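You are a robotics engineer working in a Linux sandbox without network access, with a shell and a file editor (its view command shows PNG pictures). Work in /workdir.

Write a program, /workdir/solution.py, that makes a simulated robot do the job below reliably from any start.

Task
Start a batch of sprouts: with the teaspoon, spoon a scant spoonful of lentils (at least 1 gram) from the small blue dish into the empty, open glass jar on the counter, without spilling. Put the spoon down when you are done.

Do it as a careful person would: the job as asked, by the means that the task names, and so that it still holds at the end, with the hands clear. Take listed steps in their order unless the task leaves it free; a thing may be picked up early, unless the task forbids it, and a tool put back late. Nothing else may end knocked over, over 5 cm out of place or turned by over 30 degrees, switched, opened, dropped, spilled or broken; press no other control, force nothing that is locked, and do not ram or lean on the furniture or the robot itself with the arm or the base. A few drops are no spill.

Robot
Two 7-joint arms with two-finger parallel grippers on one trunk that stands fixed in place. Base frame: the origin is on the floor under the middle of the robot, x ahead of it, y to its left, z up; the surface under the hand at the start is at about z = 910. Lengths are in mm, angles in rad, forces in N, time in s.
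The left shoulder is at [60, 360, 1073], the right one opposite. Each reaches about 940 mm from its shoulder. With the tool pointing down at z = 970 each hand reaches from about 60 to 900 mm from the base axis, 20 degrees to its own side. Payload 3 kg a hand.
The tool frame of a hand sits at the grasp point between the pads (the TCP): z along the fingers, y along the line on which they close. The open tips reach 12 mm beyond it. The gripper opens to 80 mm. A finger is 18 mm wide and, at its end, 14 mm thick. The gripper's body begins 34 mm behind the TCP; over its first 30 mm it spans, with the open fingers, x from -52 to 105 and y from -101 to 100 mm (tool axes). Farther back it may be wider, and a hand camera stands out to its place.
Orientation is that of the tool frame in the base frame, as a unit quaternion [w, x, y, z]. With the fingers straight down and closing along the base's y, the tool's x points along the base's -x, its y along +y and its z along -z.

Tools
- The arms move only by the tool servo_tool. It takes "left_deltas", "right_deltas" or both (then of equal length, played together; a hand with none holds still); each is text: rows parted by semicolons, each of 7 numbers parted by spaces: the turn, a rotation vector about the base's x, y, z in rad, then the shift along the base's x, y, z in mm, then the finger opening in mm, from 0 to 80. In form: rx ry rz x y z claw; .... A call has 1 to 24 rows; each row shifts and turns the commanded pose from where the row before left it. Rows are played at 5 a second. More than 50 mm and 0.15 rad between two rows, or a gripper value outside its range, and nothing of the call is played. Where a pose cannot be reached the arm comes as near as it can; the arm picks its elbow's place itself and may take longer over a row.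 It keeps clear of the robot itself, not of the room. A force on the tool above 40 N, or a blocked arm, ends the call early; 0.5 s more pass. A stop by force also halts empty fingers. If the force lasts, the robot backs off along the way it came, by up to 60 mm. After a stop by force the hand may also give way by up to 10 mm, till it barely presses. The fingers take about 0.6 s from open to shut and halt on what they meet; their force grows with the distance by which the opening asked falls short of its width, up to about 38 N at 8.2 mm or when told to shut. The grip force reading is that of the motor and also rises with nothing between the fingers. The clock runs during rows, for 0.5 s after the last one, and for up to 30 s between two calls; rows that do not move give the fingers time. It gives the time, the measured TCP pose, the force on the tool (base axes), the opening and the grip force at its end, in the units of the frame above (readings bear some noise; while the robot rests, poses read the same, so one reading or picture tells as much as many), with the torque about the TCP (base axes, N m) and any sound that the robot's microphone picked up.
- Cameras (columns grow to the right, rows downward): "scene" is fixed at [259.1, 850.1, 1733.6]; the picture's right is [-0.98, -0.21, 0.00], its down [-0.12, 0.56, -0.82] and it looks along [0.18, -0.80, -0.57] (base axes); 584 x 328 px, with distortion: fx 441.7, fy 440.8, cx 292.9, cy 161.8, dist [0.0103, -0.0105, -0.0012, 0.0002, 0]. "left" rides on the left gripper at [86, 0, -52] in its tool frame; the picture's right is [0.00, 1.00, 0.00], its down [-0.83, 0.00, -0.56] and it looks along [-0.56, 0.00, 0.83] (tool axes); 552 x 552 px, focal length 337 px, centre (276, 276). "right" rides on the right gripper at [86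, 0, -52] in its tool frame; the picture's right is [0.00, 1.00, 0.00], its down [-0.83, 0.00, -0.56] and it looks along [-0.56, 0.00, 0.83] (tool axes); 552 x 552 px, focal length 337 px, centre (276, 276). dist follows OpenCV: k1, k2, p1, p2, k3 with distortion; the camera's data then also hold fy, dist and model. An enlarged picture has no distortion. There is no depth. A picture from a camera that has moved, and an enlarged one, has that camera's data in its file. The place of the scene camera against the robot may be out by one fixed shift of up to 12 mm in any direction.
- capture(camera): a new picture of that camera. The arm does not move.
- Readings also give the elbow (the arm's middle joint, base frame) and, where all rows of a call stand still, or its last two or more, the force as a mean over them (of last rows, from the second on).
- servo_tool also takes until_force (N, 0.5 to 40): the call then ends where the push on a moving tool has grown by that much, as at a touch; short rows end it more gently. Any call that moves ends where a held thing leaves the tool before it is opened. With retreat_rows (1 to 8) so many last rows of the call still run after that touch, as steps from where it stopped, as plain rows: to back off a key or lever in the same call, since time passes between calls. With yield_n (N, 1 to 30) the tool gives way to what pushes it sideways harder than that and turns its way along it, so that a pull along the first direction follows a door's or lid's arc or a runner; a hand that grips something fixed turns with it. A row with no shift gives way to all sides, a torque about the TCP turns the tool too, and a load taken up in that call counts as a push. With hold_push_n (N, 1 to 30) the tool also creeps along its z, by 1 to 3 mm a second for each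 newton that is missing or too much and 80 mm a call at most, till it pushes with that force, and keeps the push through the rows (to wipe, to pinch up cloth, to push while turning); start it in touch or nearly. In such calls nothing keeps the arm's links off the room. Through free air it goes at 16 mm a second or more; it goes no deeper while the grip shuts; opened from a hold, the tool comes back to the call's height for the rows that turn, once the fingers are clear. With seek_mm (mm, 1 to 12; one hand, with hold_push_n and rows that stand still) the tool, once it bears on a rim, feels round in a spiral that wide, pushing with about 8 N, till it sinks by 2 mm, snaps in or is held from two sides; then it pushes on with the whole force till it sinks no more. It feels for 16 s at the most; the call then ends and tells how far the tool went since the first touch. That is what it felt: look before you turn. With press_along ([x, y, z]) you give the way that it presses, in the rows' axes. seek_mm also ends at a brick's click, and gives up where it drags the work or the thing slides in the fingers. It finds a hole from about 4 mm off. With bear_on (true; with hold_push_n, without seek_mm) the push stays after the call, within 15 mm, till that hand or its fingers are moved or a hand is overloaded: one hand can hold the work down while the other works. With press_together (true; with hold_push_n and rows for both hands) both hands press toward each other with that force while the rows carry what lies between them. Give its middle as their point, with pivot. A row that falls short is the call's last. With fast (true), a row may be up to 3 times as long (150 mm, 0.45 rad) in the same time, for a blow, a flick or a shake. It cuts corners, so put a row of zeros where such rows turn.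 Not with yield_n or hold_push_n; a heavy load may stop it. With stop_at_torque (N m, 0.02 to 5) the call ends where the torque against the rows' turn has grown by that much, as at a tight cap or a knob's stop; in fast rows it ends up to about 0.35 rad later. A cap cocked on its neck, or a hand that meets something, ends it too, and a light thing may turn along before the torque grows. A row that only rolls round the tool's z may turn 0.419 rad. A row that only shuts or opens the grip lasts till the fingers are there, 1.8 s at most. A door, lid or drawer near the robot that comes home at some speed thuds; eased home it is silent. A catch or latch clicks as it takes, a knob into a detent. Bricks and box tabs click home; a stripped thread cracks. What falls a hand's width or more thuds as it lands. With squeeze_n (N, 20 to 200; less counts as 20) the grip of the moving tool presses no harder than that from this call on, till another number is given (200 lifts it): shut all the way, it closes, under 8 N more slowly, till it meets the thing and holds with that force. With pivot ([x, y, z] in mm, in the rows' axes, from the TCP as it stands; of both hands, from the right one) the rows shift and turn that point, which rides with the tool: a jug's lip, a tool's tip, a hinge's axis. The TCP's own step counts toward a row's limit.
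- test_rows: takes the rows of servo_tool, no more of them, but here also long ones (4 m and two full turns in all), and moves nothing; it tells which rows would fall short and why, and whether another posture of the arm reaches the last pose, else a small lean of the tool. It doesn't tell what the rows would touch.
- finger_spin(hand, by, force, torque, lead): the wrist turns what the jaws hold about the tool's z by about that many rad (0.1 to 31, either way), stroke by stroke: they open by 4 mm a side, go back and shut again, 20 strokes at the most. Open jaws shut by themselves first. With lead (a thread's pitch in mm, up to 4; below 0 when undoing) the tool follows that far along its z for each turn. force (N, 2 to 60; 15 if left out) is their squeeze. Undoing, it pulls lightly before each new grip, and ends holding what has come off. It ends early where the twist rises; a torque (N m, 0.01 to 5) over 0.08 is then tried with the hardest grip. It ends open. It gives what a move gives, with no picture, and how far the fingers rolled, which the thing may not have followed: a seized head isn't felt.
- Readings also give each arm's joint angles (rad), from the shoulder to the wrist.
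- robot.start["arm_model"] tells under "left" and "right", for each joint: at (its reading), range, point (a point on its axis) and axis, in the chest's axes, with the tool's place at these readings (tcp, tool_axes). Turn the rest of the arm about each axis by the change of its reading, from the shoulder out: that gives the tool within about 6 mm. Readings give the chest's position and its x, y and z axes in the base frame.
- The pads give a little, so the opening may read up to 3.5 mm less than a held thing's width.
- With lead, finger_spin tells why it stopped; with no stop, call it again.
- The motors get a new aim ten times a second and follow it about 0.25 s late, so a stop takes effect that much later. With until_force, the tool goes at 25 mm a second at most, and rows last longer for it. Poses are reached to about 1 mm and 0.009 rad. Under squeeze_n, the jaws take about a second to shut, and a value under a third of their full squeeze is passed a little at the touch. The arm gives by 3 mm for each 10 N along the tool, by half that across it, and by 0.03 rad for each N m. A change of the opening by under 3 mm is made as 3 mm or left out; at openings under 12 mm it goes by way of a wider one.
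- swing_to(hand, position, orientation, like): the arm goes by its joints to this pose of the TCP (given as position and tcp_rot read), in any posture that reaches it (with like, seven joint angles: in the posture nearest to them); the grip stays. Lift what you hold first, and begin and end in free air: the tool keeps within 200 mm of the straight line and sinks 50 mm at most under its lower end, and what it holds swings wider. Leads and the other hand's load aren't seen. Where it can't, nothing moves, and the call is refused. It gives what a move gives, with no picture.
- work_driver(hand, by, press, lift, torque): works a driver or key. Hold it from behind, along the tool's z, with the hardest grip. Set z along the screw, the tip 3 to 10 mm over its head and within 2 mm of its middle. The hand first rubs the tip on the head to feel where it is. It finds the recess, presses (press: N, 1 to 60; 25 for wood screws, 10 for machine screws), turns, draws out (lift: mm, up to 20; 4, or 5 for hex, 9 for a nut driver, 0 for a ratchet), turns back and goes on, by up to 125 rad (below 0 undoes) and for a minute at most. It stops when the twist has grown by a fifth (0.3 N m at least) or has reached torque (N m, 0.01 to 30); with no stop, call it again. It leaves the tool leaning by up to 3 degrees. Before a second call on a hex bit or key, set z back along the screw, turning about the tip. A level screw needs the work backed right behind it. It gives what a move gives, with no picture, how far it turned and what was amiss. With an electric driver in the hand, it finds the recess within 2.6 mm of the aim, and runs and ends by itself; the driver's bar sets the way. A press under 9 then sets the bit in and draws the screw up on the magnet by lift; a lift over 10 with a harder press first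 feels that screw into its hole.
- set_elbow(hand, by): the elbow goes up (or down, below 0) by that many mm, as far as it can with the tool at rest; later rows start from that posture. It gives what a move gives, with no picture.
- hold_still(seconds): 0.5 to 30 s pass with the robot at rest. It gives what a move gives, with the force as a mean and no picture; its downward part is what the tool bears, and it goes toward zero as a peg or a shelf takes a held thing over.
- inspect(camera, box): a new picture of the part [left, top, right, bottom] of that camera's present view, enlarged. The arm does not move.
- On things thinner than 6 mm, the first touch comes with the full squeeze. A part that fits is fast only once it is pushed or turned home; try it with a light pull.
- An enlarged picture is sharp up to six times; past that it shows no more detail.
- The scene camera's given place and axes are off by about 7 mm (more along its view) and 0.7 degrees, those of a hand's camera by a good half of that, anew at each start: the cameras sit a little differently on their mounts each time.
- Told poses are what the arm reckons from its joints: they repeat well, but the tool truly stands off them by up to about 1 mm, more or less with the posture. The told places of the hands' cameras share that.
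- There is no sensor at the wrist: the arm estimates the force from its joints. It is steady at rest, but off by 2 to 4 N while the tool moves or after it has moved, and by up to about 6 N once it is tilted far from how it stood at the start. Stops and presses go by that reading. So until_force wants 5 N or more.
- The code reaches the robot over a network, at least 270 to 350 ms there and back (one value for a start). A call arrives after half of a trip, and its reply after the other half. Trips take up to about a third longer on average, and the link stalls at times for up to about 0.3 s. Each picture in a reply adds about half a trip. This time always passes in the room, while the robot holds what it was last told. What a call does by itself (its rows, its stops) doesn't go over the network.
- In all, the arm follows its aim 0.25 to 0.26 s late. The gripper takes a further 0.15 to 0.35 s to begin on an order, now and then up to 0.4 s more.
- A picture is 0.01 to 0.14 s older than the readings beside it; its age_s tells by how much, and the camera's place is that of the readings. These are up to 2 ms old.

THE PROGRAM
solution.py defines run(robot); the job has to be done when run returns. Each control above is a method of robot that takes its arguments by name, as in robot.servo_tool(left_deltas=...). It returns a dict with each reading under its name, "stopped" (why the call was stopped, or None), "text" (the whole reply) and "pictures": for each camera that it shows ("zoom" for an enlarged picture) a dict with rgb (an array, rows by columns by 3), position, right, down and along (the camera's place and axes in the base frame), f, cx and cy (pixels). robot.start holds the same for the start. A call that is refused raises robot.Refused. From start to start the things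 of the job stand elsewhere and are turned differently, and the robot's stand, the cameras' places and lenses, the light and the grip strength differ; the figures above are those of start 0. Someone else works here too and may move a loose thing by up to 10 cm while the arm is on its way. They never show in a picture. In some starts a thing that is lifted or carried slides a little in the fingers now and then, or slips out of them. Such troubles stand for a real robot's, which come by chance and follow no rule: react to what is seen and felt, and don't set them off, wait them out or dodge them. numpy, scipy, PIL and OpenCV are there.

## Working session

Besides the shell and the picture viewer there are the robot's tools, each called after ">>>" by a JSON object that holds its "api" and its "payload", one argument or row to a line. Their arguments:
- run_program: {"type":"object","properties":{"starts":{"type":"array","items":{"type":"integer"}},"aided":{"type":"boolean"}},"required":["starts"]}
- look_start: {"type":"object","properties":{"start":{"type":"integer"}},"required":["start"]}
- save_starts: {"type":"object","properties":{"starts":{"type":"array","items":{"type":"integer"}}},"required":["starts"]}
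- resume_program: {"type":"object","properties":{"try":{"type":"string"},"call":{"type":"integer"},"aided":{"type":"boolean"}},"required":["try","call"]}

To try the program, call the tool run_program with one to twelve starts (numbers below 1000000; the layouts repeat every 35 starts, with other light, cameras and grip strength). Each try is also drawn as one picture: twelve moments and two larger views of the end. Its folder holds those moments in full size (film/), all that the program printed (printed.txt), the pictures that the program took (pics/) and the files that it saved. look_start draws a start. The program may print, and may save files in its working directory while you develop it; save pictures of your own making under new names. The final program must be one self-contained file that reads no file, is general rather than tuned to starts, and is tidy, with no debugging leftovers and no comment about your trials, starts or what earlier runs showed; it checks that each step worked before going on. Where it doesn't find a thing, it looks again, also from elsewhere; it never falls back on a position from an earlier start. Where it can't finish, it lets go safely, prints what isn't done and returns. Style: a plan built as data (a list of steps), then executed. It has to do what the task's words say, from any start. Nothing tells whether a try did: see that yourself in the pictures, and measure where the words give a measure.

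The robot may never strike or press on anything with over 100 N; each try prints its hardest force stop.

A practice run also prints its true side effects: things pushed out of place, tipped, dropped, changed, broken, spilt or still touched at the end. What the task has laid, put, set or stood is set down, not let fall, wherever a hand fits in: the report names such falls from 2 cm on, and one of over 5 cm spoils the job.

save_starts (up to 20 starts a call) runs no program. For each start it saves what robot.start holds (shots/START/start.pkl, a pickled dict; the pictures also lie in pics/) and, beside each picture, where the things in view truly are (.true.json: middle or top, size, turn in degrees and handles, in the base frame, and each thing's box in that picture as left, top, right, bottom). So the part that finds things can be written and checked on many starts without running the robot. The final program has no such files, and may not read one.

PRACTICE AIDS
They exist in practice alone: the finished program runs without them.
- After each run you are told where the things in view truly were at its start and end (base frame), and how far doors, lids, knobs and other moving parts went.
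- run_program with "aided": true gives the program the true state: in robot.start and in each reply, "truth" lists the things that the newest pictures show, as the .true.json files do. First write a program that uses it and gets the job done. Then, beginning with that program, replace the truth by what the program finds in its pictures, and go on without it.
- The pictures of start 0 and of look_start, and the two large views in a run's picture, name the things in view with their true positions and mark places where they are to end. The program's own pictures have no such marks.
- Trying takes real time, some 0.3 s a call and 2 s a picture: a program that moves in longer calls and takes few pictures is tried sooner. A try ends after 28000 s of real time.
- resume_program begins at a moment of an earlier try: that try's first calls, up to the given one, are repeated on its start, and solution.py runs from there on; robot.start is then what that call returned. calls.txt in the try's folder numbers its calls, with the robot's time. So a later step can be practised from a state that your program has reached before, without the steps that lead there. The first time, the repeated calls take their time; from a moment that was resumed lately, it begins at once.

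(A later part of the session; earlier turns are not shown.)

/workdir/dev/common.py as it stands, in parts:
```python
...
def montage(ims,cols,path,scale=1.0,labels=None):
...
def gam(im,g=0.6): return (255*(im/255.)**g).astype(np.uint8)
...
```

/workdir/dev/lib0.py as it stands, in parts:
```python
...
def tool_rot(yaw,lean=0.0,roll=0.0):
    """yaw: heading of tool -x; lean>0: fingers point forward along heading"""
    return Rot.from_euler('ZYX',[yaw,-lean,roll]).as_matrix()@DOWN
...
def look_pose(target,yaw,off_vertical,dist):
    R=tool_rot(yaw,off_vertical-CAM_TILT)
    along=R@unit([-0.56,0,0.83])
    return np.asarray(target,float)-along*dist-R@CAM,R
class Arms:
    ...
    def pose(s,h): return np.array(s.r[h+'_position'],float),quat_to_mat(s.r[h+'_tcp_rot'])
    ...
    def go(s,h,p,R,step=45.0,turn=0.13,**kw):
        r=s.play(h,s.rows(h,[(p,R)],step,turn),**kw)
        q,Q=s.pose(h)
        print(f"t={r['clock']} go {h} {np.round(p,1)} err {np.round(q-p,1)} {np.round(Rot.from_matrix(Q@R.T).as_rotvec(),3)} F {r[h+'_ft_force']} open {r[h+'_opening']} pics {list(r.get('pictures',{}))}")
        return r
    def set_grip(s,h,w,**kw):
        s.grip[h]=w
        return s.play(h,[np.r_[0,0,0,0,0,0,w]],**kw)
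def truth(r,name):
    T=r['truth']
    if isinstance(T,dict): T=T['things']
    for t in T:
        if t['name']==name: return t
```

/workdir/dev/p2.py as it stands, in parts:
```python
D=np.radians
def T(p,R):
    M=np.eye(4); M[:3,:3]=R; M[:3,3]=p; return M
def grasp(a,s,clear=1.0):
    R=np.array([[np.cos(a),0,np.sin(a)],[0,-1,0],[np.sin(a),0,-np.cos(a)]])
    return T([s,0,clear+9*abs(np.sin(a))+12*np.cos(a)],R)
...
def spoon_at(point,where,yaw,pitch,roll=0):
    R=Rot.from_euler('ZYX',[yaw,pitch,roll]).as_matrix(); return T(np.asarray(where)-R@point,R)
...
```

```bash
cd /workdir/dev; R=../runs/004_start22; grep -v -E "^(left_|chest)" $R/printed.txt | head -36| cut -c1-420; ls $R/pics/*.png | xargs -n1 basename | tr '\n' ' '; cat > mont.py <<'E'
import sys
from common import *
run=glob.glob(f'/workdir/runs/{int(sys.argv[1]):03d}_*')[0]
F=sorted(glob.glob(run+'/pics/*.png'))[3:]
F=eval('F'+sys.argv[2]) if len(sys.argv)>2 else F
montage([gam(cv2.imread(f)[...,::-1],0.75) for f in F],int(sys.argv[3]) if len(sys.argv)>3 else 4,'/tmp/m1.png',float(sys.argv[4]) if len(sys.argv)>4 else 0.75,[f.split('/')[-1][:-4] for f in F])
E
python3 mont.py 4 '[:7]'
```

```text
t=2.7 go left [ 457.7  108.6 1305.5] err [-0.7 -0.3 -0.8] [ 0.006 -0.002 -0.004] F [0.0, 0.1, 0.7] open 79.9 pics []
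{'stopped': None, 'text': 'right hand would fall short: row 5 (row 5: joint 1, 7 at its end (1 is at the shoulder); short by 1.0 mm and 0.82 rad; another posture of the arm reaches the last pose)', 'right hand would fall short': 'row 5 (row 5: joint 1, 7 at its end (1 is at the shoulder); short by 1.0 mm and 0.82 rad; another posture of the arm reaches the last pose)', 'truth': [{'name': 'teaspoon', 'centre': [530.0,
t=6.5 go right [ 450. -200. 1250.] err [-0.9 -0.6  0.4] [0.001 0.001 0.003] F [0.0, 0.3, 1.4] open 79.9 pics []
t=10.0 go right [ 500.  -90. 1046.] err [ 0.7  0.1 -0.5] [ 0.003  0.002 -0.003] F [-0.4, 1.0, 0.9] open 30.0 pics []
above [{'name': 'teaspoon', 'centre': [530.0, -90.0, 917.0], 'yaw': 0.0, 'tilt': 0, 'foot_top_z': [910.0, 924.0], 'handles': [[510.0, -90.0, 919.0]]}, {'name': 'lentil dish', 'centre': [619.0, 5.0, 933.0], 'yaw': 46.0, 'tilt': 0, 'foot_top_z': [910.0, 956.0]}, {'name': 'mason jar', 'centre': [541.0, 196.0, 996.0], 'yaw': -43.0, 'tilt': 0, 'foot_top_z': [910.0, 1082.0]}]
t=12.0 go right [500. -90. 941.] err [-0.5  0.1  0.6] [-0.003 -0.004  0.001] F [-0.4, 1.2, 1.0] open 30.0 pics []
near [{'name': 'teaspoon', 'centre': [530.0, -90.0, 917.0], 'yaw': 0.0, 'tilt': 0, 'foot_top_z': [910.0, 924.0], 'handles': [[510.0, -90.0, 919.0]]}, {'name': 'lentil dish', 'centre': [619.0, 5.0, 933.0], 'yaw': 46.0, 'tilt': 0, 'foot_top_z': [910.0, 956.0]}, {'name': 'mason jar', 'centre': [541.0, 196.0, 996.0], 'yaw': -43.0, 'tilt': 0, 'foot_top_z': [910.0, 1082.0]}]
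STOPPED stopped in row 11 (right hand): the force on the tool changed by as much as was asked; the commanded pose now lies on the row's line, as far along as the tool got
t=16.3 go right [500. -90. 920.] err [-1.1 -0.4  5.2] [ 0.004  0.002 -0.001] F [-1.4, -0.1, 1.2] open 30.0 pics []
touch [498.9 -90.4 925.2] [500.        -90.        925.9776218]
t=17.4 go right [498.9 -90.4 926.7] err [ 0.2 -0.1 -0.7] [0.    0.002 0.   ] F [-0.9, -0.2, -1.0] open 30.0 pics []
clock: 18.8
right_position: [499.6, -90.2, 926.1]
right_tcp_rot: [-0.002, 0.94, -0.001, 0.34]
right_ft_force: [-0.8, 1.0, -0.3]
right_mean force: [-0.9, 0.6, -0.64]
right_ft_torque: [-0.26, -0.2, -0.15]
right_opening: 6.7
right_grasp_force: 32.2
right_joint angles: [0.435, 0.072, 0.08, 2.47, -1.662, 0.323, -1.068]
right_elbow: [151.9, -310.1, 1382.0]
right joints allow a turn about the tool's z of: [3.142, -2.443]
closed [{'name': 'teaspoon', 'centre': [530.0, -90.0, 917.0], 'yaw': 0.0, 'tilt': 0, 'foot_top_z': [910.0, 924.0], 'handles': [[510.0, -90.0, 919.0]]}, {'name': 'lentil dish', 'centre': [619.0, 5.0, 933.0], 'yaw': 46.0, 'tilt': 0, 'foot_top_z': [910.0, 956.0]}, {'name': 'mason jar', 'centre': [541.0, 196.0, 996.0], 'yaw': -43.0, 'tilt': 0, 'foot_top_z': [910.0, 1082.0]}]
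[[ 7.68614048e-01 -5.20413729e-04  6.39712571e-01 -3.04000000e+01]
 [-3.24257785e-03 -9.99989992e-01  3.08245055e-03 -2.00000000e-01]
 [ 6.39704565e-01 -4.44353261e-03 -7.68608043e-01  1.61000000e+01]
 [ 0.00000000e+00  0.00000000e+00  0.00000000e+00  1.00000000e+00]]
STOPPED stopped in row 5 (right hand): the held thing left the tool; the commanded pose is now the measured one
t=21.7 go right [ 499.6  -90.2 1026.1] err [ 0.1  0.1 -2.6] [0. 0. 0.] F [-1.3, 0.4, -1.5] open 0.0 pics []
lifted [{'name': 'teaspoon', 'centre': [506.0, -90.0, 917.0], 'yaw': 0.0, 'tilt': 0, 'foot_top_z': [910.0, 924.0], 'handles': [[486.0, -90.0, 919.0]]}, {'name': 'lentil dish', 'centre': [619.0, 5.0, 933.0], 'yaw': 46.0, 'tilt': 0, 'foot_top_z': [910.0, 956.0]}, {'name': 'mason jar', 'centre': [541.0, 196.0, 996.0], 'yaw': -43.0, 'tilt': 0, 'foot_top_z': [910.0, 1082.0]}]
t=24.3 go left [ 517.5  125.9 1297.8] err [-0.9  0.2  0.2] [-0.001 -0.003  0.003] F [-2.0, 1.2, 0.9] open 79.9 pics []
t=26.8 go right [ 564.6  -26.6 1062.4] err [ 0.6 -0.7  0.1] [0.001 0.002 0.002] F [-1.4, -0.7, -0.7] open 0.0 pics []
over dish [{'name': 'teaspoon', 'centre': [506.0, -90.0, 917.0], 'yaw': 0.0, 'tilt': 0, 'foot_top_z': [910.0, 924.0], 'handles': [[486.0, -90.0, 919.0]]}, {'name': 'lentil dish', 'centre': [619.0, 5.0, 933.0], 'yaw': 46.0, 'tilt': 0, 'foot_top_z': [910.0, 956.0]}, {'name': 'mason jar', 'centre': [541.0, 196.0, 996.0], 'yaw': -43.0, 'tilt': 0, 'foot_top_z': [910.0, 1082.0]}]
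t=29.8 go right [ 564.6  -26.6 1017.4] err [0.3 0.1 0.1] [ 0.002 -0.001 -0.001] F [-1.0, 0.7, 0.1] open 0.0 pics []
t=31.4 go right [ 566.3  -25.6 1002.4] err [ 0.2 -0.5 -0.3] [ 0.002 -0.001 -0.001] F [-0.7, 1.2, 1.9] open 0.0 pics []
scoop -3 10 50 [{'name': 'teaspoon', 'centre': [506.0, -90.0, 917.0], 'yaw': 0.0, 'tilt': 0, 'foot_top_z': [910.0, 924.0], 'handles': [[486.0, -90.0, 919.0]]}, {'name': 'lentil dish', 'centre': [619.0, 5.0, 933.0], 'yaw': 46.0, 'tilt': 0, 'foot_top_z': [910.0, 956.0]}, {'name': 'mason jar', 'centre': [541.0, 196.0, 996.0], 'yaw': -43.0, 'tilt': 0, 'foot_top_z': [910.0, 1082.0]}]
000_left.png 000_right.png 000_scene.png 006_right.png 009_right.png 010_zoom.png 015_right.png 016_zoom.png 018_right.png 019_zoom.png 023_right.png 024_zoom.png 028_right.png 029_zoom.png 032_right.png 033_zoom.png 035_right.png 036_zoom.png 039_right.png 040_zoom.png 042_right.png 043_zoom.png 046_right.png 047_zoom.png 049_right.png 
```

View /tmp/m1.png

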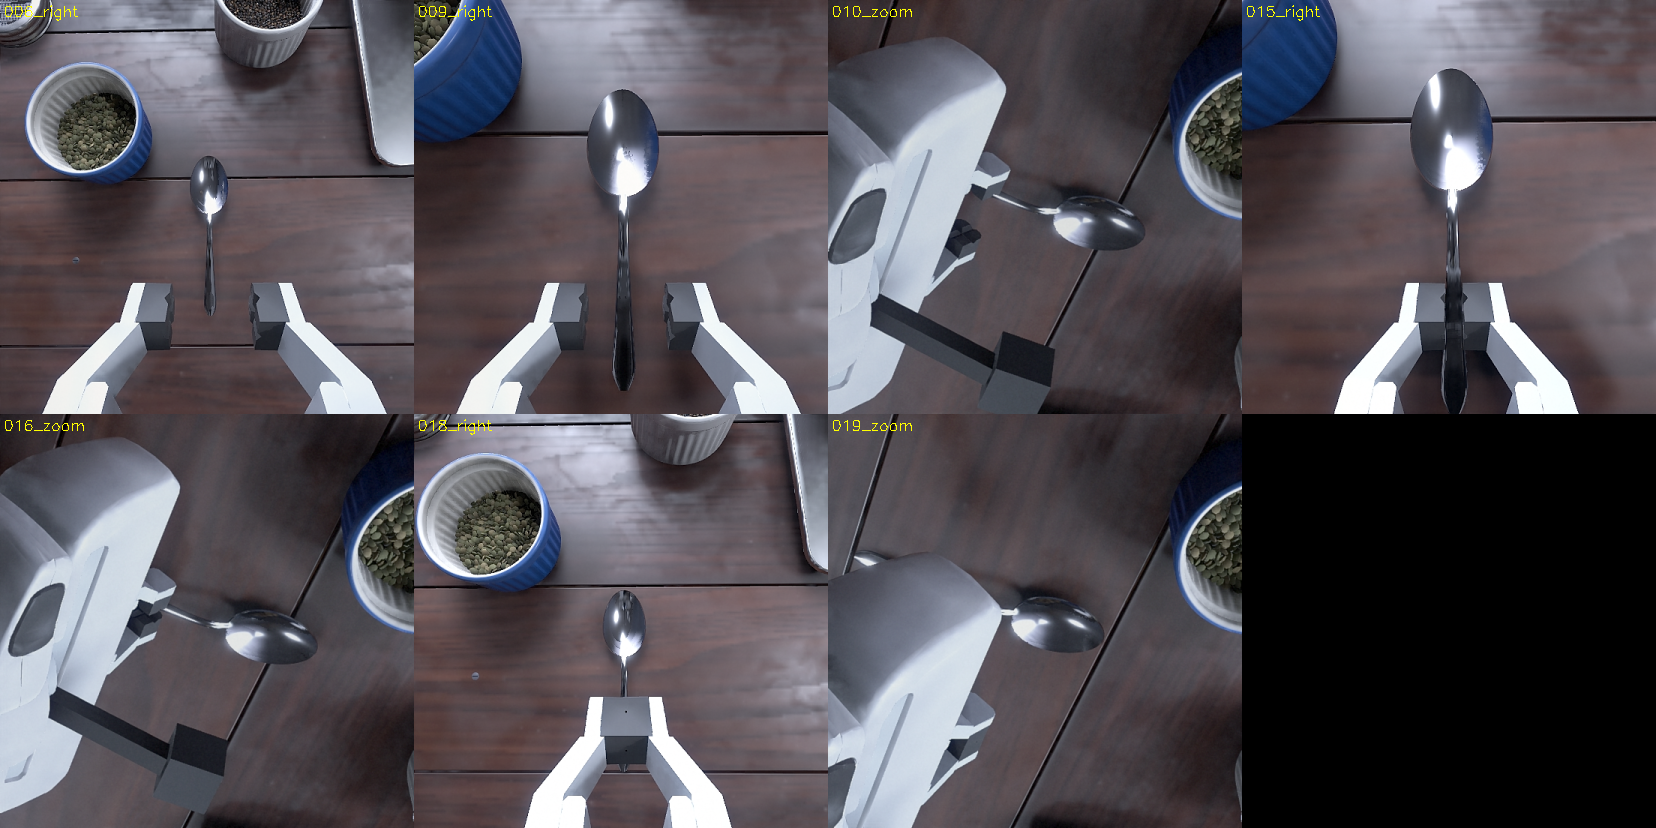

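```bash
cd /workdir/dev; sed -n '1,/^def spoon_at/p' p2.py > lib1.py; sed -n '/^def spoon_at/{n;p}' p2.py >> lib1.py; sed -i 's/^        print(f"t={r/        if np.linalg.norm(q-p)>3 or r["stopped"]: print(f"t={r/; s/ pics {list(r.get(.pictures.,{}))}//' lib0.py
cat > p3.py <<'E'
def run(robot):
    A=Arms(robot)
    def go(M,**k): return A.go('right',M[:3,3],M[:3,:3],**k)
    def show(tag):
        r=robot.inspect(camera='left',box=[196,196,356,356]); t=truth(r,'teaspoon')
        print(tag,t['centre'],t['yaw'],t['tilt'],t['foot_top_z'],t['handles'],A.r['right_opening'],A.r['right_grasp_force']); return t
    lift=lambda M,h:T([0,0,h],np.eye(3))@M
    sp=truth(robot.start,'teaspoon'); c=np.array(sp['centre'])
    A.go('left',np.array([400,200,1300.]),tool_rot(D(-60)))
    A.go('left',*look_pose(c+[-20,0,20],D(-55),D(70),330))
    A.go('right',np.array([450,-250,1250.]),tool_rot(D(90)))
    A.grip['right']=30
    for a,s in [(0,-20),(0,-32),(20,-20),(20,-32),(40,-20),(40,-30)]:
        sp=show(f'--- {a} {s}')
        c=np.array(sp['centre']); c[2]=910; yaw=D(sp['yaw'])
        S=spoon_at(np.zeros(3),c,yaw,0); G=grasp(D(a),s)
        go(lift(S@G,60)); go(lift(S@G,4))
        go(lift(S@G,-6),step=1,until_force=6)
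        p,R=A.pose('right'); print('touch',p-(S@G)[:3,3])
        A.go('right',p+[0,0,0.8],R)
        A.set_grip('right',0); show('closed')
        H=T(*A.pose('right'))
        for h in (10,30):
            go(lift(H,h),step=5); show(f'lift {h}')
        A.r=robot.hold_still(seconds=3); show('held')
        go(H,step=5); A.set_grip('right',30)
        go(lift(H,30))
E
cat lib0.py lib1.py p3.py > ../solution.py
```

```text
(no output)
```

>>> {"api": "run_program", "payload": {
  "starts": [6],
  "aided": true
}}

```text
start 6: the program ran to its end; ended at 152 s after 102 calls; force stops 0; side effects: none; picture: runs/005_start6/film.png
truly, at the start (base frame, mm): teaspoon middle [580.0, -140.0, 917.0], turned 0.0 degrees; lentil dish middle [579.0, 19.0, 933.0], turned -130.0 degrees; mason jar middle [628.0, 151.0, 996.0], turned -101.0 degrees; radish seed pouch middle [870.0, 264.0, 973.0]; rag middle [768.0, 382.0, 915.0], its own corners [[625.0, 459.0, 911.0], [724.0, 245.0, 911.0], [875.0, 289.0, 924.0], [686.0, 431.0, 914.0]], 61% lying open; radish seed dish middle [780.0, -190.0, 933.0], turned -90.0 degrees; mesh lid middle [800.0, 50.0, 919.0], turned -90.0 degrees; kitchen scale tare button middle [668.0, -421.0, 929.0], slid to -0.0 (shut 0.0, open 2.0); kitchen scale middle [750.0, -360.0, 919.0], turned -86.0 degrees
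truly, at the end (base frame, mm): teaspoon middle [651.0, -68.0, 917.0], turned -25.0 degrees; lentil dish middle [579.0, 19.0, 933.0], turned -130.0 degrees; mason jar middle [628.0, 151.0, 996.0], turned -101.0 degrees; radish seed dish middle [780.0, -190.0, 933.0], turned -90.0 degrees; mesh lid middle [800.0, 50.0, 919.0], turned -90.0 degrees; measuring cup middle [930.0, -85.0, 936.0], turned 10.0 degrees; kitchen scale middle [750.0, -360.0, 919.0], turned -86.0 degrees; kitchen scale tare button middle [668.0, -421.0, 929.0], slid to -0.0 (shut 0.0, open 2.0); radish seed pouch middle [870.0, 264.0, 973.0]
truly, parts that move: kitchen scale tare button slides from 0 (shut) to 2 (open) mm: -0 at the start, -0 to -0 on the way, -0 at the end
763477  5.44550726]
closed [650.0, -68.0, 917.0] -25.0 1 [910.0, 924.0] [[632.0, -60.0, 919.0]] 5.5 23.9
lift 10 [650.0, -68.0, 927.0] -25.0 1 [920.0, 934.0] [[632.0, -60.0, 929.0]] 5.5 23.8
lift 30 [650.0, -69.0, 947.0] -25.0 1 [939.0, 954.0] [[632.0, -60.0, 948.0]] 5.5 24.5
held [650.0, -69.0, 946.0] -25.0 1 [939.0, 954.0] [[632.0, -60.0, 948.0]] 5.5 24.1
--- 20 -32 [651.0, -68.0, 917.0] -25.0 0 [910.0, 924.0] [[633.0, -60.0, 919.0]] 30.5 0.0
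STOPPED stopped in row 4 (right hand): the force on the tool changed by as much as was asked; the commanded pose now lies on the row's line, as far along as the tool got
t=76.8 go right [622.  -54.5 919.4] err [-0.7  0.1 11.3] [ 0.01   0.001 -0.002] F [0.0, -1.0, 1.9] open 30.5
touch [-0.69815081  0.07621562  5.34550726]
closed [651.0, -68.0, 917.0] -25.0 0 [910.0, 924.0] [[633.0, -60.0, 919.0]] 0.0 16.6
lift 10 [651.0, -68.0, 917.0] -25.0 0 [910.0, 924.0] [[633.0, -60.0, 919.0]] 0.0 16.7
lift 30 [651.0, -68.0, 917.0] -25.0 0 [910.0, 924.0] [[633.0, -60.0, 919.0]] 0.0 16.2
held [651.0, -68.0, 917.0] -25.0 0 [910.0, 924.0] [[633.0, -60.0, 919.0]] 0.0 16.8
--- 40 -20 [651.0, -68.0, 917.0] -25.0 0 [910.0, 924.0] [[633.0, -60.0, 919.0]] 30.0 0.0
t=95.1 go right [632.9 -59.5 930. ] err [-0.3  0.9 34.6] [ 0.    -0.001 -0.001] F [0.1, -1.2, 1.0] open 30.0
t=105.6 go right [632.9 -59.5 920. ] err [-0.3  0.6 44.3] [ 0.    -0.001 -0.001] F [-0.4, -1.1, 0.6] open 30.0
touch [-0.27384426  0.64763477 38.3223782 ]
closed [651.0, -68.0, 917.0] -25.0 0 [910.0, 924.0] [[633.0, -60.0, 919.0]] 0.0 18.9
lift 10 [651.0, -68.0, 917.0] -25.0 0 [910.0, 924.0] [[633.0, -60.0, 919.0]] 0.0 18.9
lift 30 [651.0, -68.0, 917.0] -25.0 0 [910.0, 924.0] [[633.0, -60.0, 919.0]] 0.0 19.0
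held [651.0, -68.0, 917.0] -25.0 0 [910.0, 924.0] [[633.0, -60.0, 919.0]] 0.0 19.0
--- 40 -30 [651.0, -68.0, 917.0] -25.0 0 [910.0, 924.0] [[633.0, -60.0, 919.0]] 30.0 0.1
t=123.1 go right [623.8 -55.3 930. ] err [ 0.6 -0.7 47.9] [-0.001  0.001  0.005] F [-1.4, -0.4, 1.5] open 30.0
t=137.1 go right [623.8 -55.3 920. ] err [ 0.5 -0.8 58.1] [-0.001  0.002  0.004] F [-1.7, -0.3, 1.5] open 30.0
touch [ 0.48923361 -0.77854785 52.1223782 ]
closed [651.0, -68.0, 917.0] -25.0 0 [910.0, 924.0] [[633.0, -60.0, 919.0]] 0.0 18.7
lift 10 [651.0, -68.0, 917.0] -25.0 0 [910.0, 924.0] [[633.0, -60.0, 919.0]] 0.0 19.0
lift 30 [651.0, -68.0, 917.0] -25.0 0 [910.0, 924.0] [[633.0, -60.0, 919.0]] 0.0 18.9
held [651.0, -68.0, 917.0] -25.0 0 [910.0, 924.0] [[633.0, -60.0, 919.0]] 0.0 19.3
```

```bash
cd /workdir/dev; head -24 ../runs/005_start6/printed.txt | cut -c1-200; python3 mont.py 5 '[1:30:4]' 4 0.7
```

```text
--- 0 -20 [580.0, -140.0, 917.0] 0.0 0 [910.0, 924.0] [[560.0, -140.0, 919.0]] 80.0 0.0
STOPPED stopped in row 10 (right hand): the force on the tool changed by as much as was asked; the commanded pose now lies on the row's line, as far along as the tool got
t=15.8 go right [ 560. -140.  917.] err [0.1 0.1 5.1] [-0.002 -0.002  0.   ] F [0.3, -1.7, 0.9] open 29.8
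touch [ 0.1  0.1 -0.9]
closed [651.0, -70.0, 917.0] -25.0 0 [910.0, 924.0] [[633.0, -61.0, 919.0]] 0.0 18.6
lift 10 [651.0, -70.0, 917.0] -25.0 0 [910.0, 924.0] [[633.0, -61.0, 919.0]] 0.0 18.8
lift 30 [651.0, -70.0, 917.0] -25.0 0 [910.0, 924.0] [[633.0, -61.0, 919.0]] 0.0 18.4
held [651.0, -70.0, 917.0] -25.0 0 [910.0, 924.0] [[633.0, -61.0, 919.0]] 0.0 19.1
--- 0 -32 [651.0, -70.0, 917.0] -25.0 0 [910.0, 924.0] [[633.0, -61.0, 919.0]] 30.0 0.2
STOPPED stopped in row 10 (right hand): the force on the tool changed by as much as was asked; the commanded pose now lies on the row's line, as far along as the tool got
t=37.2 go right [622.  -56.5 917. ] err [0.3 0.1 5.1] [ 0.002 -0.002  0.001] F [-0.4, -1.1, 1.8] open 30.0
touch [ 0.30184919  0.07621562 -0.9       ]
closed [651.0, -70.0, 917.0] -25.0 0 [910.0, 924.0] [[633.0, -61.0, 919.0]] 7.3 24.0
lift 10 [650.0, -70.0, 927.0] -25.0 0 [920.0, 934.0] [[632.0, -61.0, 929.0]] 7.3 24.7
lift 30 [651.0, -69.0, 947.0] -25.0 0 [940.0, 955.0] [[633.0, -61.0, 949.0]] 7.3 24.5
held [651.0, -69.0, 947.0] -25.0 0 [940.0, 955.0] [[633.0, -61.0, 949.0]] 7.3 23.8
--- 20 -20 [651.0, -70.0, 917.0] -25.0 0 [910.0, 924.0] [[633.0, -61.0, 919.0]] 30.2 0.2
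STOPPED stopped in row 4 (right hand): the force on the tool changed by as much as was asked; the commanded pose now lies on the row's line, as far along as the tool got
t=57.0 go right [632.9 -61.5 919.4] err [-0.6  1.1 11.4] [0.003 0.003 0.003] F [-0.1, 0.6, 0.9] open 30.2
touch [-0.57384426  1.14763477  5.44550726]
closed [650.0, -68.0, 917.0] -25.0 1 [910.0, 924.0] [[632.0, -60.0, 919.0]] 5.5 23.9
lift 10 [650.0, -68.0, 927.0] -25.0 1 [920.0, 934.0] [[632.0, -60.0, 929.0]] 5.5 23.8
lift 30 [650.0, -69.0, 947.0] -25.0 1 [939.0, 954.0] [[632.0, -60.0, 948.0]] 5.5 24.5
held [650.0, -69.0, 946.0] -25.0 1 [939.0, 954.0] [[632.0, -60.0, 948.0]] 5.5 24.1
```

View /tmp/m1.png

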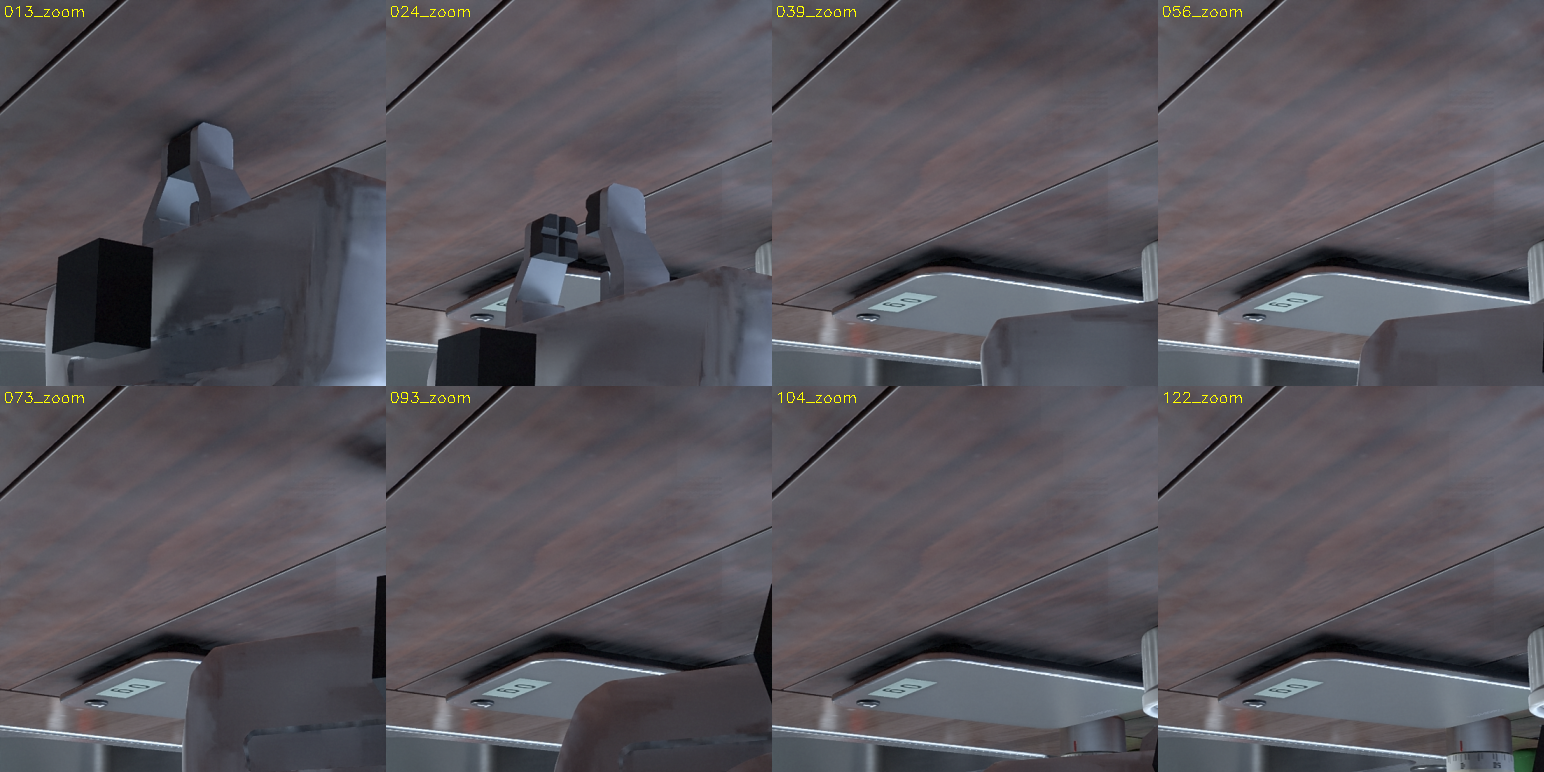

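View /workdir/runs/005_start6/film.png

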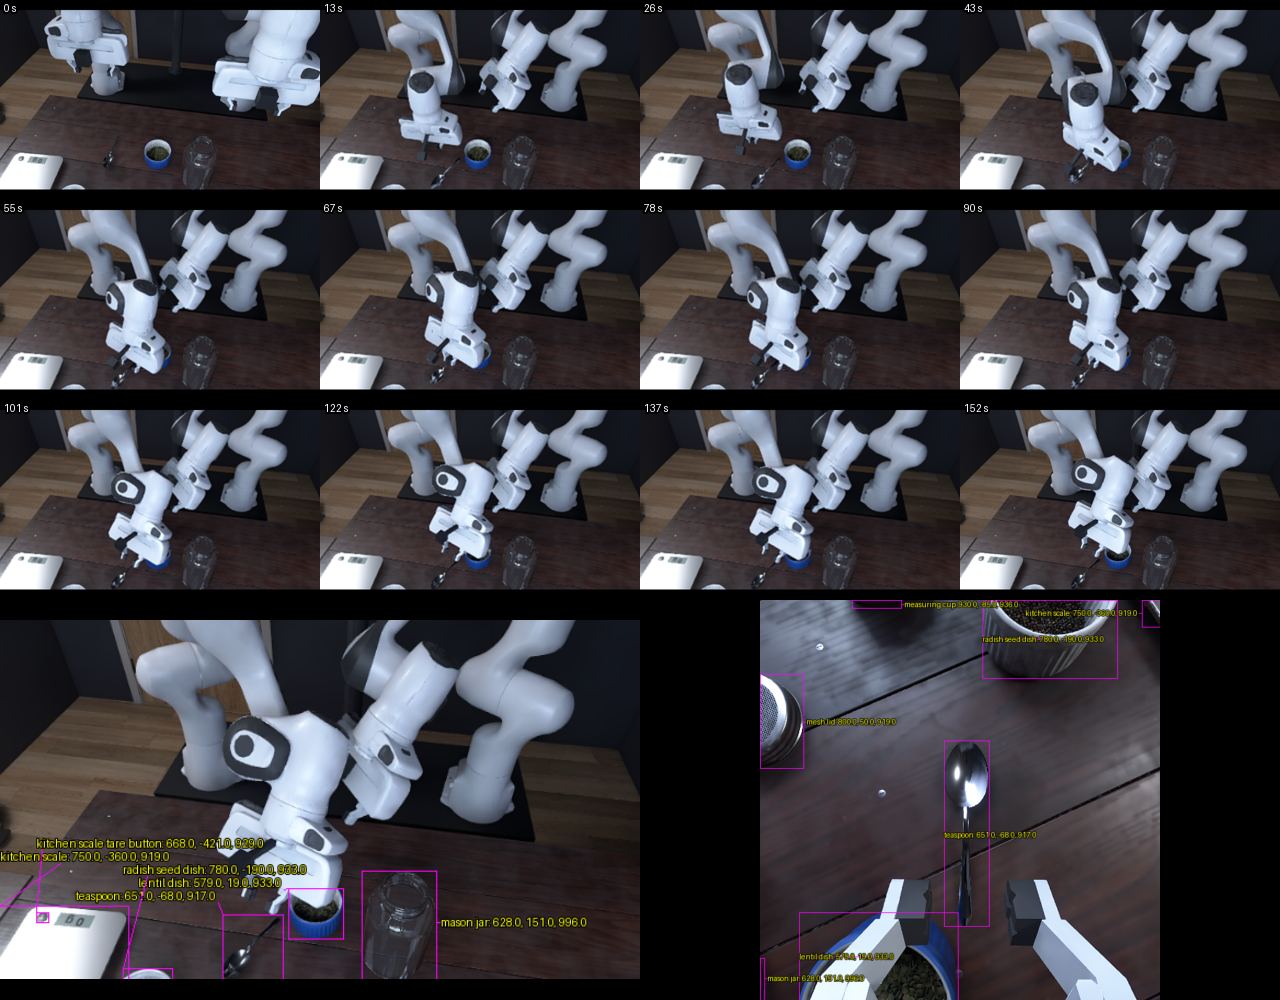

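```bash
cd /workdir/dev; cat > p3.py <<'E'
def run(robot):
    A=Arms(robot)
    def go(M,**k): return A.go('right',M[:3,3],M[:3,:3],**k)
    def show(tag):
        r=robot.capture(camera='right'); t=truth(r,'teaspoon')
        print(tag,t['centre'],t['yaw'],t['tilt'],t['foot_top_z'],t['handles'],A.r['right_opening'],A.r['right_grasp_force']); return t
    lift=lambda M,h:T([0,0,h],np.eye(3))@M
    A.go('left',np.array([400,450,1300.]),tool_rot(0))
    sp=truth(robot.start,'teaspoon')
    A.go('right',np.array([450,-250,1250.]),tool_rot(D(90)))
    A.grip['right']=30
    for a,s in [(40,-30),(40,-20),(30,-32),(20,-32),(40,-30)]:
        for k in range(2):
            c=np.array(sp['centre']); c[2]=910; yaw=D(sp['yaw'])
            S=spoon_at(np.zeros(3),c,yaw,0); G=grasp(D(a),s)
            go(lift(S@G,30))
            if k==0: sp=show(f'--- {a} {s}')
        go(lift(S@G,4))
        go(lift(S@G,-6),step=1,until_force=6)
        p,R=A.pose('right'); print('touch',(p-(S@G)[:3,3]).round(1))
        A.go('right',p+[0,0,0.8],R)
        A.set_grip('right',0)
        H=T(*A.pose('right'))
        for h in (10,30,120):
            go(lift(H,h),step=10); show(f'lift {h}')
        go(H,step=10); A.set_grip('right',30)
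E
cat lib0.py lib1.py p3.py > ../solution.py
```

```text
(no output)
```

>>> {"api": "run_program", "payload": {
  "starts": [30,22],
  "aided": true
}}

```text
start 30: the program ran to its end; ended at 113 s after 77 calls; force stops 0; side effects: none; picture: runs/006_start30/film.png
truly, at the start (base frame, mm): teaspoon middle [583.0, -213.0, 917.0], turned -15.0 degrees; lentil dish middle [616.0, -20.0, 933.0], turned -84.0 degrees; mason jar middle [595.0, 111.0, 996.0], turned 94.0 degrees; kitchen scale tare button middle [618.0, -471.0, 929.0], slid to -0.0 (shut 0.0, open 2.0); radish seed dish middle [730.0, -240.0, 933.0], turned -90.0 degrees; kitchen scale middle [700.0, -410.0, 919.0], turned -86.0 degrees
truly, at the end (base frame, mm): teaspoon middle [547.0, -202.0, 917.0], turned -15.0 degrees; lentil dish middle [616.0, -20.0, 933.0], turned -84.0 degrees; mason jar middle [595.0, 111.0, 996.0], turned 94.0 degrees; radish seed dish middle [730.0, -240.0, 933.0], turned -90.0 degrees; kitchen scale middle [700.0, -410.0, 919.0], turned -86.0 degrees; kitchen scale tare button middle [618.0, -471.0, 929.0], slid to -0.0 (shut 0.0, open 2.0); mesh lid middle [750.0, 0.0, 919.0], turned -90.0 degrees; measuring cup middle [880.0, -135.0, 936.0], turned 10.0 degrees
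truly, parts that move: kitchen scale tare button slides from 0 (shut) to 2 (open) mm: -0 at the start, -0 to -0 on the way, -0 at the end; dial turns from 0 (shut) to 355 (open) degrees: 0 at the start, 0 to 0 on the way, 0 at the end
.0] -15.0 0 [1030.0, 1044.0] [[563.0, -207.0, 1038.0]] 5.7 26.0
--- 30 -32 [581.0, -212.0, 917.0] -15.0 0 [910.0, 924.0] [[562.0, -207.0, 919.0]] 29.6 0.0
STOPPED stopped in row 9 (right hand): the force on the tool changed by as much as was asked; the commanded pose now lies on the row's line, as far along as the tool got
t=56.2 go right [ 550.1 -203.7  919.9] err [0.1 0.3 4.6] [ 0.003  0.005 -0.001] F [0.2, 0.6, 1.5] open 29.6
touch [ 0.1  0.3 -1.4]
lift 10 [581.0, -212.0, 926.0] -15.0 0 [919.0, 933.0] [[562.0, -207.0, 928.0]] 7.0 25.4
lift 30 [581.0, -212.0, 947.0] -15.0 0 [941.0, 954.0] [[562.0, -207.0, 949.0]] 7.0 25.6
STOPPED stopped in row 8 (right hand): the held thing left the tool; the commanded pose is now the measured one
t=65.1 go right [ 550.4 -203.5 1045.1] err [ -0.2  -0.2 -11.7] [ 0.     0.002 -0.   ] F [-0.6, 0.9, -1.1] open 0.0
lift 120 [550.0, -204.0, 917.0] -15.0 0 [910.0, 924.0] [[531.0, -198.0, 919.0]] 0.0 20.1
t=68.6 go right [ 550.4 -203.5  925.1] err [-0.4  0.4 11.8] [ 0.001 -0.008 -0.001] F [-3.4, -1.9, 28.8] open 0.0
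t=72.2 go right [ 550.1 -203.7  955.4] err [ -0.5  -1.  -11.7] [0.    0.006 0.001] F [-0.4, 1.0, 0.5] open 29.9
--- 20 -32 [551.0, -203.0, 917.0] -15.0 0 [910.0, 924.0] [[531.0, -198.0, 919.0]] 29.9 0.0
STOPPED stopped in row 9 (right hand): the force on the tool changed by as much as was asked; the commanded pose now lies on the row's line, as far along as the tool got
t=77.6 go right [ 520.1 -194.7  919.4] err [0.2 0.7 4.5] [-0.     0.005  0.001] F [-1.2, 1.4, 0.9] open 29.9
touch [ 0.2  0.7 -1.5]
lift 10 [551.0, -203.0, 926.0] -15.0 0 [919.0, 933.0] [[531.0, -198.0, 928.0]] 7.0 25.9
lift 30 [551.0, -203.0, 947.0] -15.0 0 [940.0, 954.0] [[531.0, -198.0, 949.0]] 7.0 25.7
lift 120 [550.0, -203.0, 1037.0] -15.0 0 [1030.0, 1044.0] [[531.0, -198.0, 1039.0]] 7.0 26.2
--- 40 -30 [551.0, -203.0, 917.0] -15.0 0 [910.0, 924.0] [[531.0, -198.0, 919.0]] 29.9 0.1
STOPPED stopped in row 9 (right hand): the force on the tool changed by as much as was asked; the commanded pose now lies on the row's line, as far along as the tool got
t=98.7 go right [ 522.  -195.2  920. ] err [-0.3 -0.1  4.7] [-0.002 -0.004 -0.003] F [-1.1, 1.2, 0.8] open 29.9
touch [-0.3 -0.1 -1.3]
lift 10 [547.0, -203.0, 924.0] -15.0 3 [913.0, 935.0] [[528.0, -198.0, 927.0]] 6.5 26.2
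lift 30 [547.0, -203.0, 945.0] -15.0 3 [934.0, 956.0] [[528.0, -198.0, 948.0]] 6.5 26.0
lift 120 [547.0, -203.0, 1036.0] -15.0 3 [1024.0, 1047.0] [[528.0, -198.0, 1039.0]] 6.5 26.0

start 22: the program ran to its end; ended at 114 s after 77 calls; force stops 0; side effects: none; picture: runs/006_start22/film.png
truly, at the start (base frame, mm): teaspoon middle [530.0, -90.0, 917.0], turned 0.0 degrees; lentil dish middle [619.0, 5.0, 933.0], turned 46.0 degrees; mason jar middle [541.0, 196.0, 996.0], turned -43.0 degrees; radish seed dish middle [730.0, -140.0, 933.0], turned -90.0 degrees; kitchen scale tare button middle [618.0, -371.0, 929.0], slid to -0.0 (shut 0.0, open 2.0)
truly, at the end (base frame, mm): teaspoon middle [446.0, -95.0, 917.0], turned -7.0 degrees; lentil dish middle [619.0, 5.0, 933.0], turned 46.0 degrees; mason jar middle [541.0, 196.0, 996.0], turned -43.0 degrees; radish seed dish middle [730.0, -140.0, 933.0], turned -90.0 degrees; mesh lid middle [750.0, 100.0, 919.0], turned -90.0 degrees; measuring cup middle [880.0, -35.0, 936.0], turned 10.0 degrees
truly, parts that move: kitchen scale tare button slides from 0 (shut) to 2 (open) mm: -0 at the start, -0 to -0 on the way, -0 at the end
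 0. 0.] F [-0.7, 1.6, -1.1] open 0.0
lift 30 [519.0, -91.0, 917.0] -1.0 1 [910.0, 924.0] [[499.0, -91.0, 919.0]] 0.0 25.2
lift 120 [519.0, -91.0, 917.0] -1.0 0 [910.0, 924.0] [[499.0, -91.0, 919.0]] 0.0 25.1
t=71.0 go right [492.1 -90.6 926.3] err [1.1 0.4 6.3] [ 0.002 -0.006 -0.001] F [-1.9, -1.2, 17.8] open 0.0
t=74.2 go right [492.  -90.  955.4] err [-0.1 -1.  -6.5] [-0.005  0.01   0.003] F [-1.4, 0.1, -2.2] open 30.0
--- 20 -32 [519.0, -91.0, 917.0] -1.0 0 [910.0, 924.0] [[499.0, -90.0, 919.0]] 30.0 0.1
STOPPED stopped in row 8 (right hand): the force on the tool changed by as much as was asked; the commanded pose now lies on the row's line, as far along as the tool got
t=79.5 go right [487.  -90.4 919.4] err [-0.   0.1  5.4] [-0.004  0.003  0.005] F [-1.8, 0.8, 1.6] open 30.0
touch [-0.   0.1 -0.6]
lift 10 [519.0, -91.0, 926.0] -1.0 0 [919.0, 934.0] [[499.0, -91.0, 928.0]] 7.0 31.9
lift 30 [519.0, -91.0, 947.0] -1.0 0 [940.0, 954.0] [[499.0, -91.0, 949.0]] 7.0 32.2
STOPPED stopped in row 4 (right hand): the held thing left the tool; the commanded pose is now the measured one
t=87.2 go right [ 487.1  -90.1 1045.6] err [ -0.1  -0.2 -58. ] [ 0.001  0.    -0.006] F [-0.3, 0.0, -1.6] open 0.0
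lift 120 [507.0, -87.0, 917.0] -4.0 0 [910.0, 924.0] [[487.0, -85.0, 919.0]] 0.0 25.1
t=90.0 go right [487.1 -90.1 925.6] err [-0.4 -0.1  5.9] [ 0.004 -0.004  0.001] F [-4.5, -2.8, 16.2] open 0.0
t=93.7 go right [489.  -90.5 956. ] err [ 0.7  0.2 -7. ] [-0.004  0.002 -0.001] F [-1.1, 0.3, -1.4] open 30.0
--- 40 -30 [508.0, -82.0, 917.0] -5.0 0 [910.0, 924.0] [[488.0, -81.0, 919.0]] 30.0 0.0
STOPPED stopped in row 9 (right hand): the force on the tool changed by as much as was asked; the commanded pose now lies on the row's line, as far along as the tool got
t=99.1 go right [478.1 -79.4 920. ] err [-0.3  0.3  5.2] [ 0.001 -0.    -0.002] F [-0.6, 0.7, 1.3] open 30.0
touch [-0.3  0.3 -0.8]
lift 10 [508.0, -82.0, 926.0] -5.0 0 [919.0, 933.0] [[488.0, -81.0, 928.0]] 6.7 31.8
lift 30 [508.0, -82.0, 947.0] -5.0 0 [940.0, 954.0] [[488.0, -81.0, 949.0]] 6.7 32.3
STOPPED stopped in row 8 (right hand): the held thing left the tool; the commanded pose is now the measured one
t=107.6 go right [ 477.7  -79.3 1046.2] err [ -0.4   0.5 -16.8] [0.002 0.002 0.001] F [-1.0, 1.6, -0.8] open 0.0
lift 120 [447.0, -79.0, 917.0] -6.0 1 [910.0, 924.0] [[428.0, -77.0, 919.0]] 0.0 25.2
t=111.3 go right [477.7 -79.3 926.2] err [-0.5  0.6  5.5] [ 0.002 -0.005 -0.001] F [-2.4, -1.5, 16.5] open 0.0
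```

```bash
cd /workdir/runs; for d in $(ls | tail -2); do echo $d; grep -v -e "changed by as much" -e "^t=" $d/printed.txt | cut -c1-130; done
```

```text
006_start22
--- 40 -30 [530.0, -90.0, 917.0] 0.0 0 [910.0, 924.0] [[510.0, -90.0, 919.0]] 30.0 0.0
touch [-0.5 -0.5 -0.7]
lift 10 [530.0, -91.0, 927.0] 0.0 1 [920.0, 934.0] [[510.0, -91.0, 929.0]] 6.7 32.3
STOPPED stopped in row 2 (right hand): the held thing left the tool; the commanded pose is now the measured one
lift 30 [522.0, -90.0, 917.0] 0.0 0 [910.0, 924.0] [[502.0, -90.0, 919.0]] 0.0 25.1
lift 120 [522.0, -90.0, 917.0] 0.0 0 [910.0, 924.0] [[502.0, -90.0, 919.0]] 0.0 24.7
--- 40 -20 [523.0, -90.0, 917.0] 0.0 0 [910.0, 924.0] [[503.0, -90.0, 919.0]] 30.0 0.0
touch [-0.3  0.  -0.9]
lift 10 [522.0, -91.0, 927.0] 0.0 1 [920.0, 934.0] [[502.0, -91.0, 928.0]] 5.5 32.2
lift 30 [523.0, -90.0, 947.0] 0.0 1 [940.0, 954.0] [[503.0, -91.0, 949.0]] 5.5 31.9
lift 120 [522.0, -91.0, 1037.0] 0.0 1 [1030.0, 1044.0] [[502.0, -91.0, 1039.0]] 5.5 32.2
--- 30 -32 [524.0, -90.0, 917.0] 0.0 0 [910.0, 924.0] [[504.0, -90.0, 919.0]] 29.6 0.0
touch [-0.2 -0.5 -0.5]
lift 10 [524.0, -91.0, 927.0] 1.0 0 [920.0, 934.0] [[504.0, -91.0, 929.0]] 7.0 32.0
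STOPPED stopped in row 3 (right hand): the held thing left the tool; the commanded pose is now the measured one
lift 30 [519.0, -91.0, 917.0] -1.0 1 [910.0, 924.0] [[499.0, -91.0, 919.0]] 0.0 25.2
lift 120 [519.0, -91.0, 917.0] -1.0 0 [910.0, 924.0] [[499.0, -91.0, 919.0]] 0.0 25.1
--- 20 -32 [519.0, -91.0, 917.0] -1.0 0 [910.0, 924.0] [[499.0, -90.0, 919.0]] 30.0 0.1
touch [-0.   0.1 -0.6]
lift 10 [519.0, -91.0, 926.0] -1.0 0 [919.0, 934.0] [[499.0, -91.0, 928.0]] 7.0 31.9
lift 30 [519.0, -91.0, 947.0] -1.0 0 [940.0, 954.0] [[499.0, -91.0, 949.0]] 7.0 32.2
STOPPED stopped in row 4 (right hand): the held thing left the tool; the commanded pose is now the measured one
lift 120 [507.0, -87.0, 917.0] -4.0 0 [910.0, 924.0] [[487.0, -85.0, 919.0]] 0.0 25.1
--- 40 -30 [508.0, -82.0, 917.0] -5.0 0 [910.0, 924.0] [[488.0, -81.0, 919.0]] 30.0 0.0
touch [-0.3  0.3 -0.8]
lift 10 [508.0, -82.0, 926.0] -5.0 0 [919.0, 933.0] [[488.0, -81.0, 928.0]] 6.7 31.8
lift 30 [508.0, -82.0, 947.0] -5.0 0 [940.0, 954.0] [[488.0, -81.0, 949.0]] 6.7 32.3
STOPPED stopped in row 8 (right hand): the held thing left the tool; the commanded pose is now the measured one
lift 120 [447.0, -79.0, 917.0] -6.0 1 [910.0, 924.0] [[428.0, -77.0, 919.0]] 0.0 25.2
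006_start30
--- 40 -30 [583.0, -213.0, 917.0] -15.0 0 [910.0, 924.0] [[564.0, -208.0, 919.0]] 30.4 0.2
touch [ 0.3  0.4 -1.6]
lift 10 [583.0, -213.0, 926.0] -15.0 0 [919.0, 933.0] [[563.0, -208.0, 928.0]] 6.5 26.0
lift 30 [583.0, -214.0, 947.0] -15.0 0 [940.0, 954.0] [[564.0, -209.0, 948.0]] 6.5 25.7
lift 120 [583.0, -213.0, 1036.0] -15.0 0 [1030.0, 1043.0] [[564.0, -208.0, 1038.0]] 6.5 26.2
--- 40 -20 [583.0, -212.0, 917.0] -15.0 0 [910.0, 924.0] [[564.0, -207.0, 919.0]] 29.6 0.0
touch [ 0.   0.  -1.5]
lift 10 [583.0, -212.0, 927.0] -15.0 0 [920.0, 934.0] [[564.0, -207.0, 929.0]] 5.7 26.0
lift 30 [583.0, -212.0, 947.0] -15.0 0 [940.0, 953.0] [[564.0, -207.0, 948.0]] 5.7 25.9
lift 120 [583.0, -212.0, 1037.0] -15.0 0 [1030.0, 1044.0] [[563.0, -207.0, 1038.0]] 5.7 26.0
--- 30 -32 [581.0, -212.0, 917.0] -15.0 0 [910.0, 924.0] [[562.0, -207.0, 919.0]] 29.6 0.0
touch [ 0.1  0.3 -1.4]
lift 10 [581.0, -212.0, 926.0] -15.0 0 [919.0, 933.0] [[562.0, -207.0, 928.0]] 7.0 25.4
lift 30 [581.0, -212.0, 947.0] -15.0 0 [941.0, 954.0] [[562.0, -207.0, 949.0]] 7.0 25.6
STOPPED stopped in row 8 (right hand): the held thing left the tool; the commanded pose is now the measured one
lift 120 [550.0, -204.0, 917.0] -15.0 0 [910.0, 924.0] [[531.0, -198.0, 919.0]] 0.0 20.1
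--- 20 -32 [551.0, -203.0, 917.0] -15.0 0 [910.0, 924.0] [[531.0, -198.0, 919.0]] 29.9 0.0
touch [ 0.2  0.7 -1.5]
lift 10 [551.0, -203.0, 926.0] -15.0 0 [919.0, 933.0] [[531.0, -198.0, 928.0]] 7.0 25.9
lift 30 [551.0, -203.0, 947.0] -15.0 0 [940.0, 954.0] [[531.0, -198.0, 949.0]] 7.0 25.7
lift 120 [550.0, -203.0, 1037.0] -15.0 0 [1030.0, 1044.0] [[531.0, -198.0, 1039.0]] 7.0 26.2
--- 40 -30 [551.0, -203.0, 917.0] -15.0 0 [910.0, 924.0] [[531.0, -198.0, 919.0]] 29.9 0.1
touch [-0.3 -0.1 -1.3]
lift 10 [547.0, -203.0, 924.0] -15.0 3 [913.0, 935.0] [[528.0, -198.0, 927.0]] 6.5 26.2
lift 30 [547.0, -203.0, 945.0] -15.0 3 [934.0, 956.0] [[528.0, -198.0, 948.0]] 6.5 26.0
lift 120 [547.0, -203.0, 1036.0] -15.0 3 [1024.0, 1047.0] [[528.0, -198.0, 1039.0]] 6.5 26.0
```

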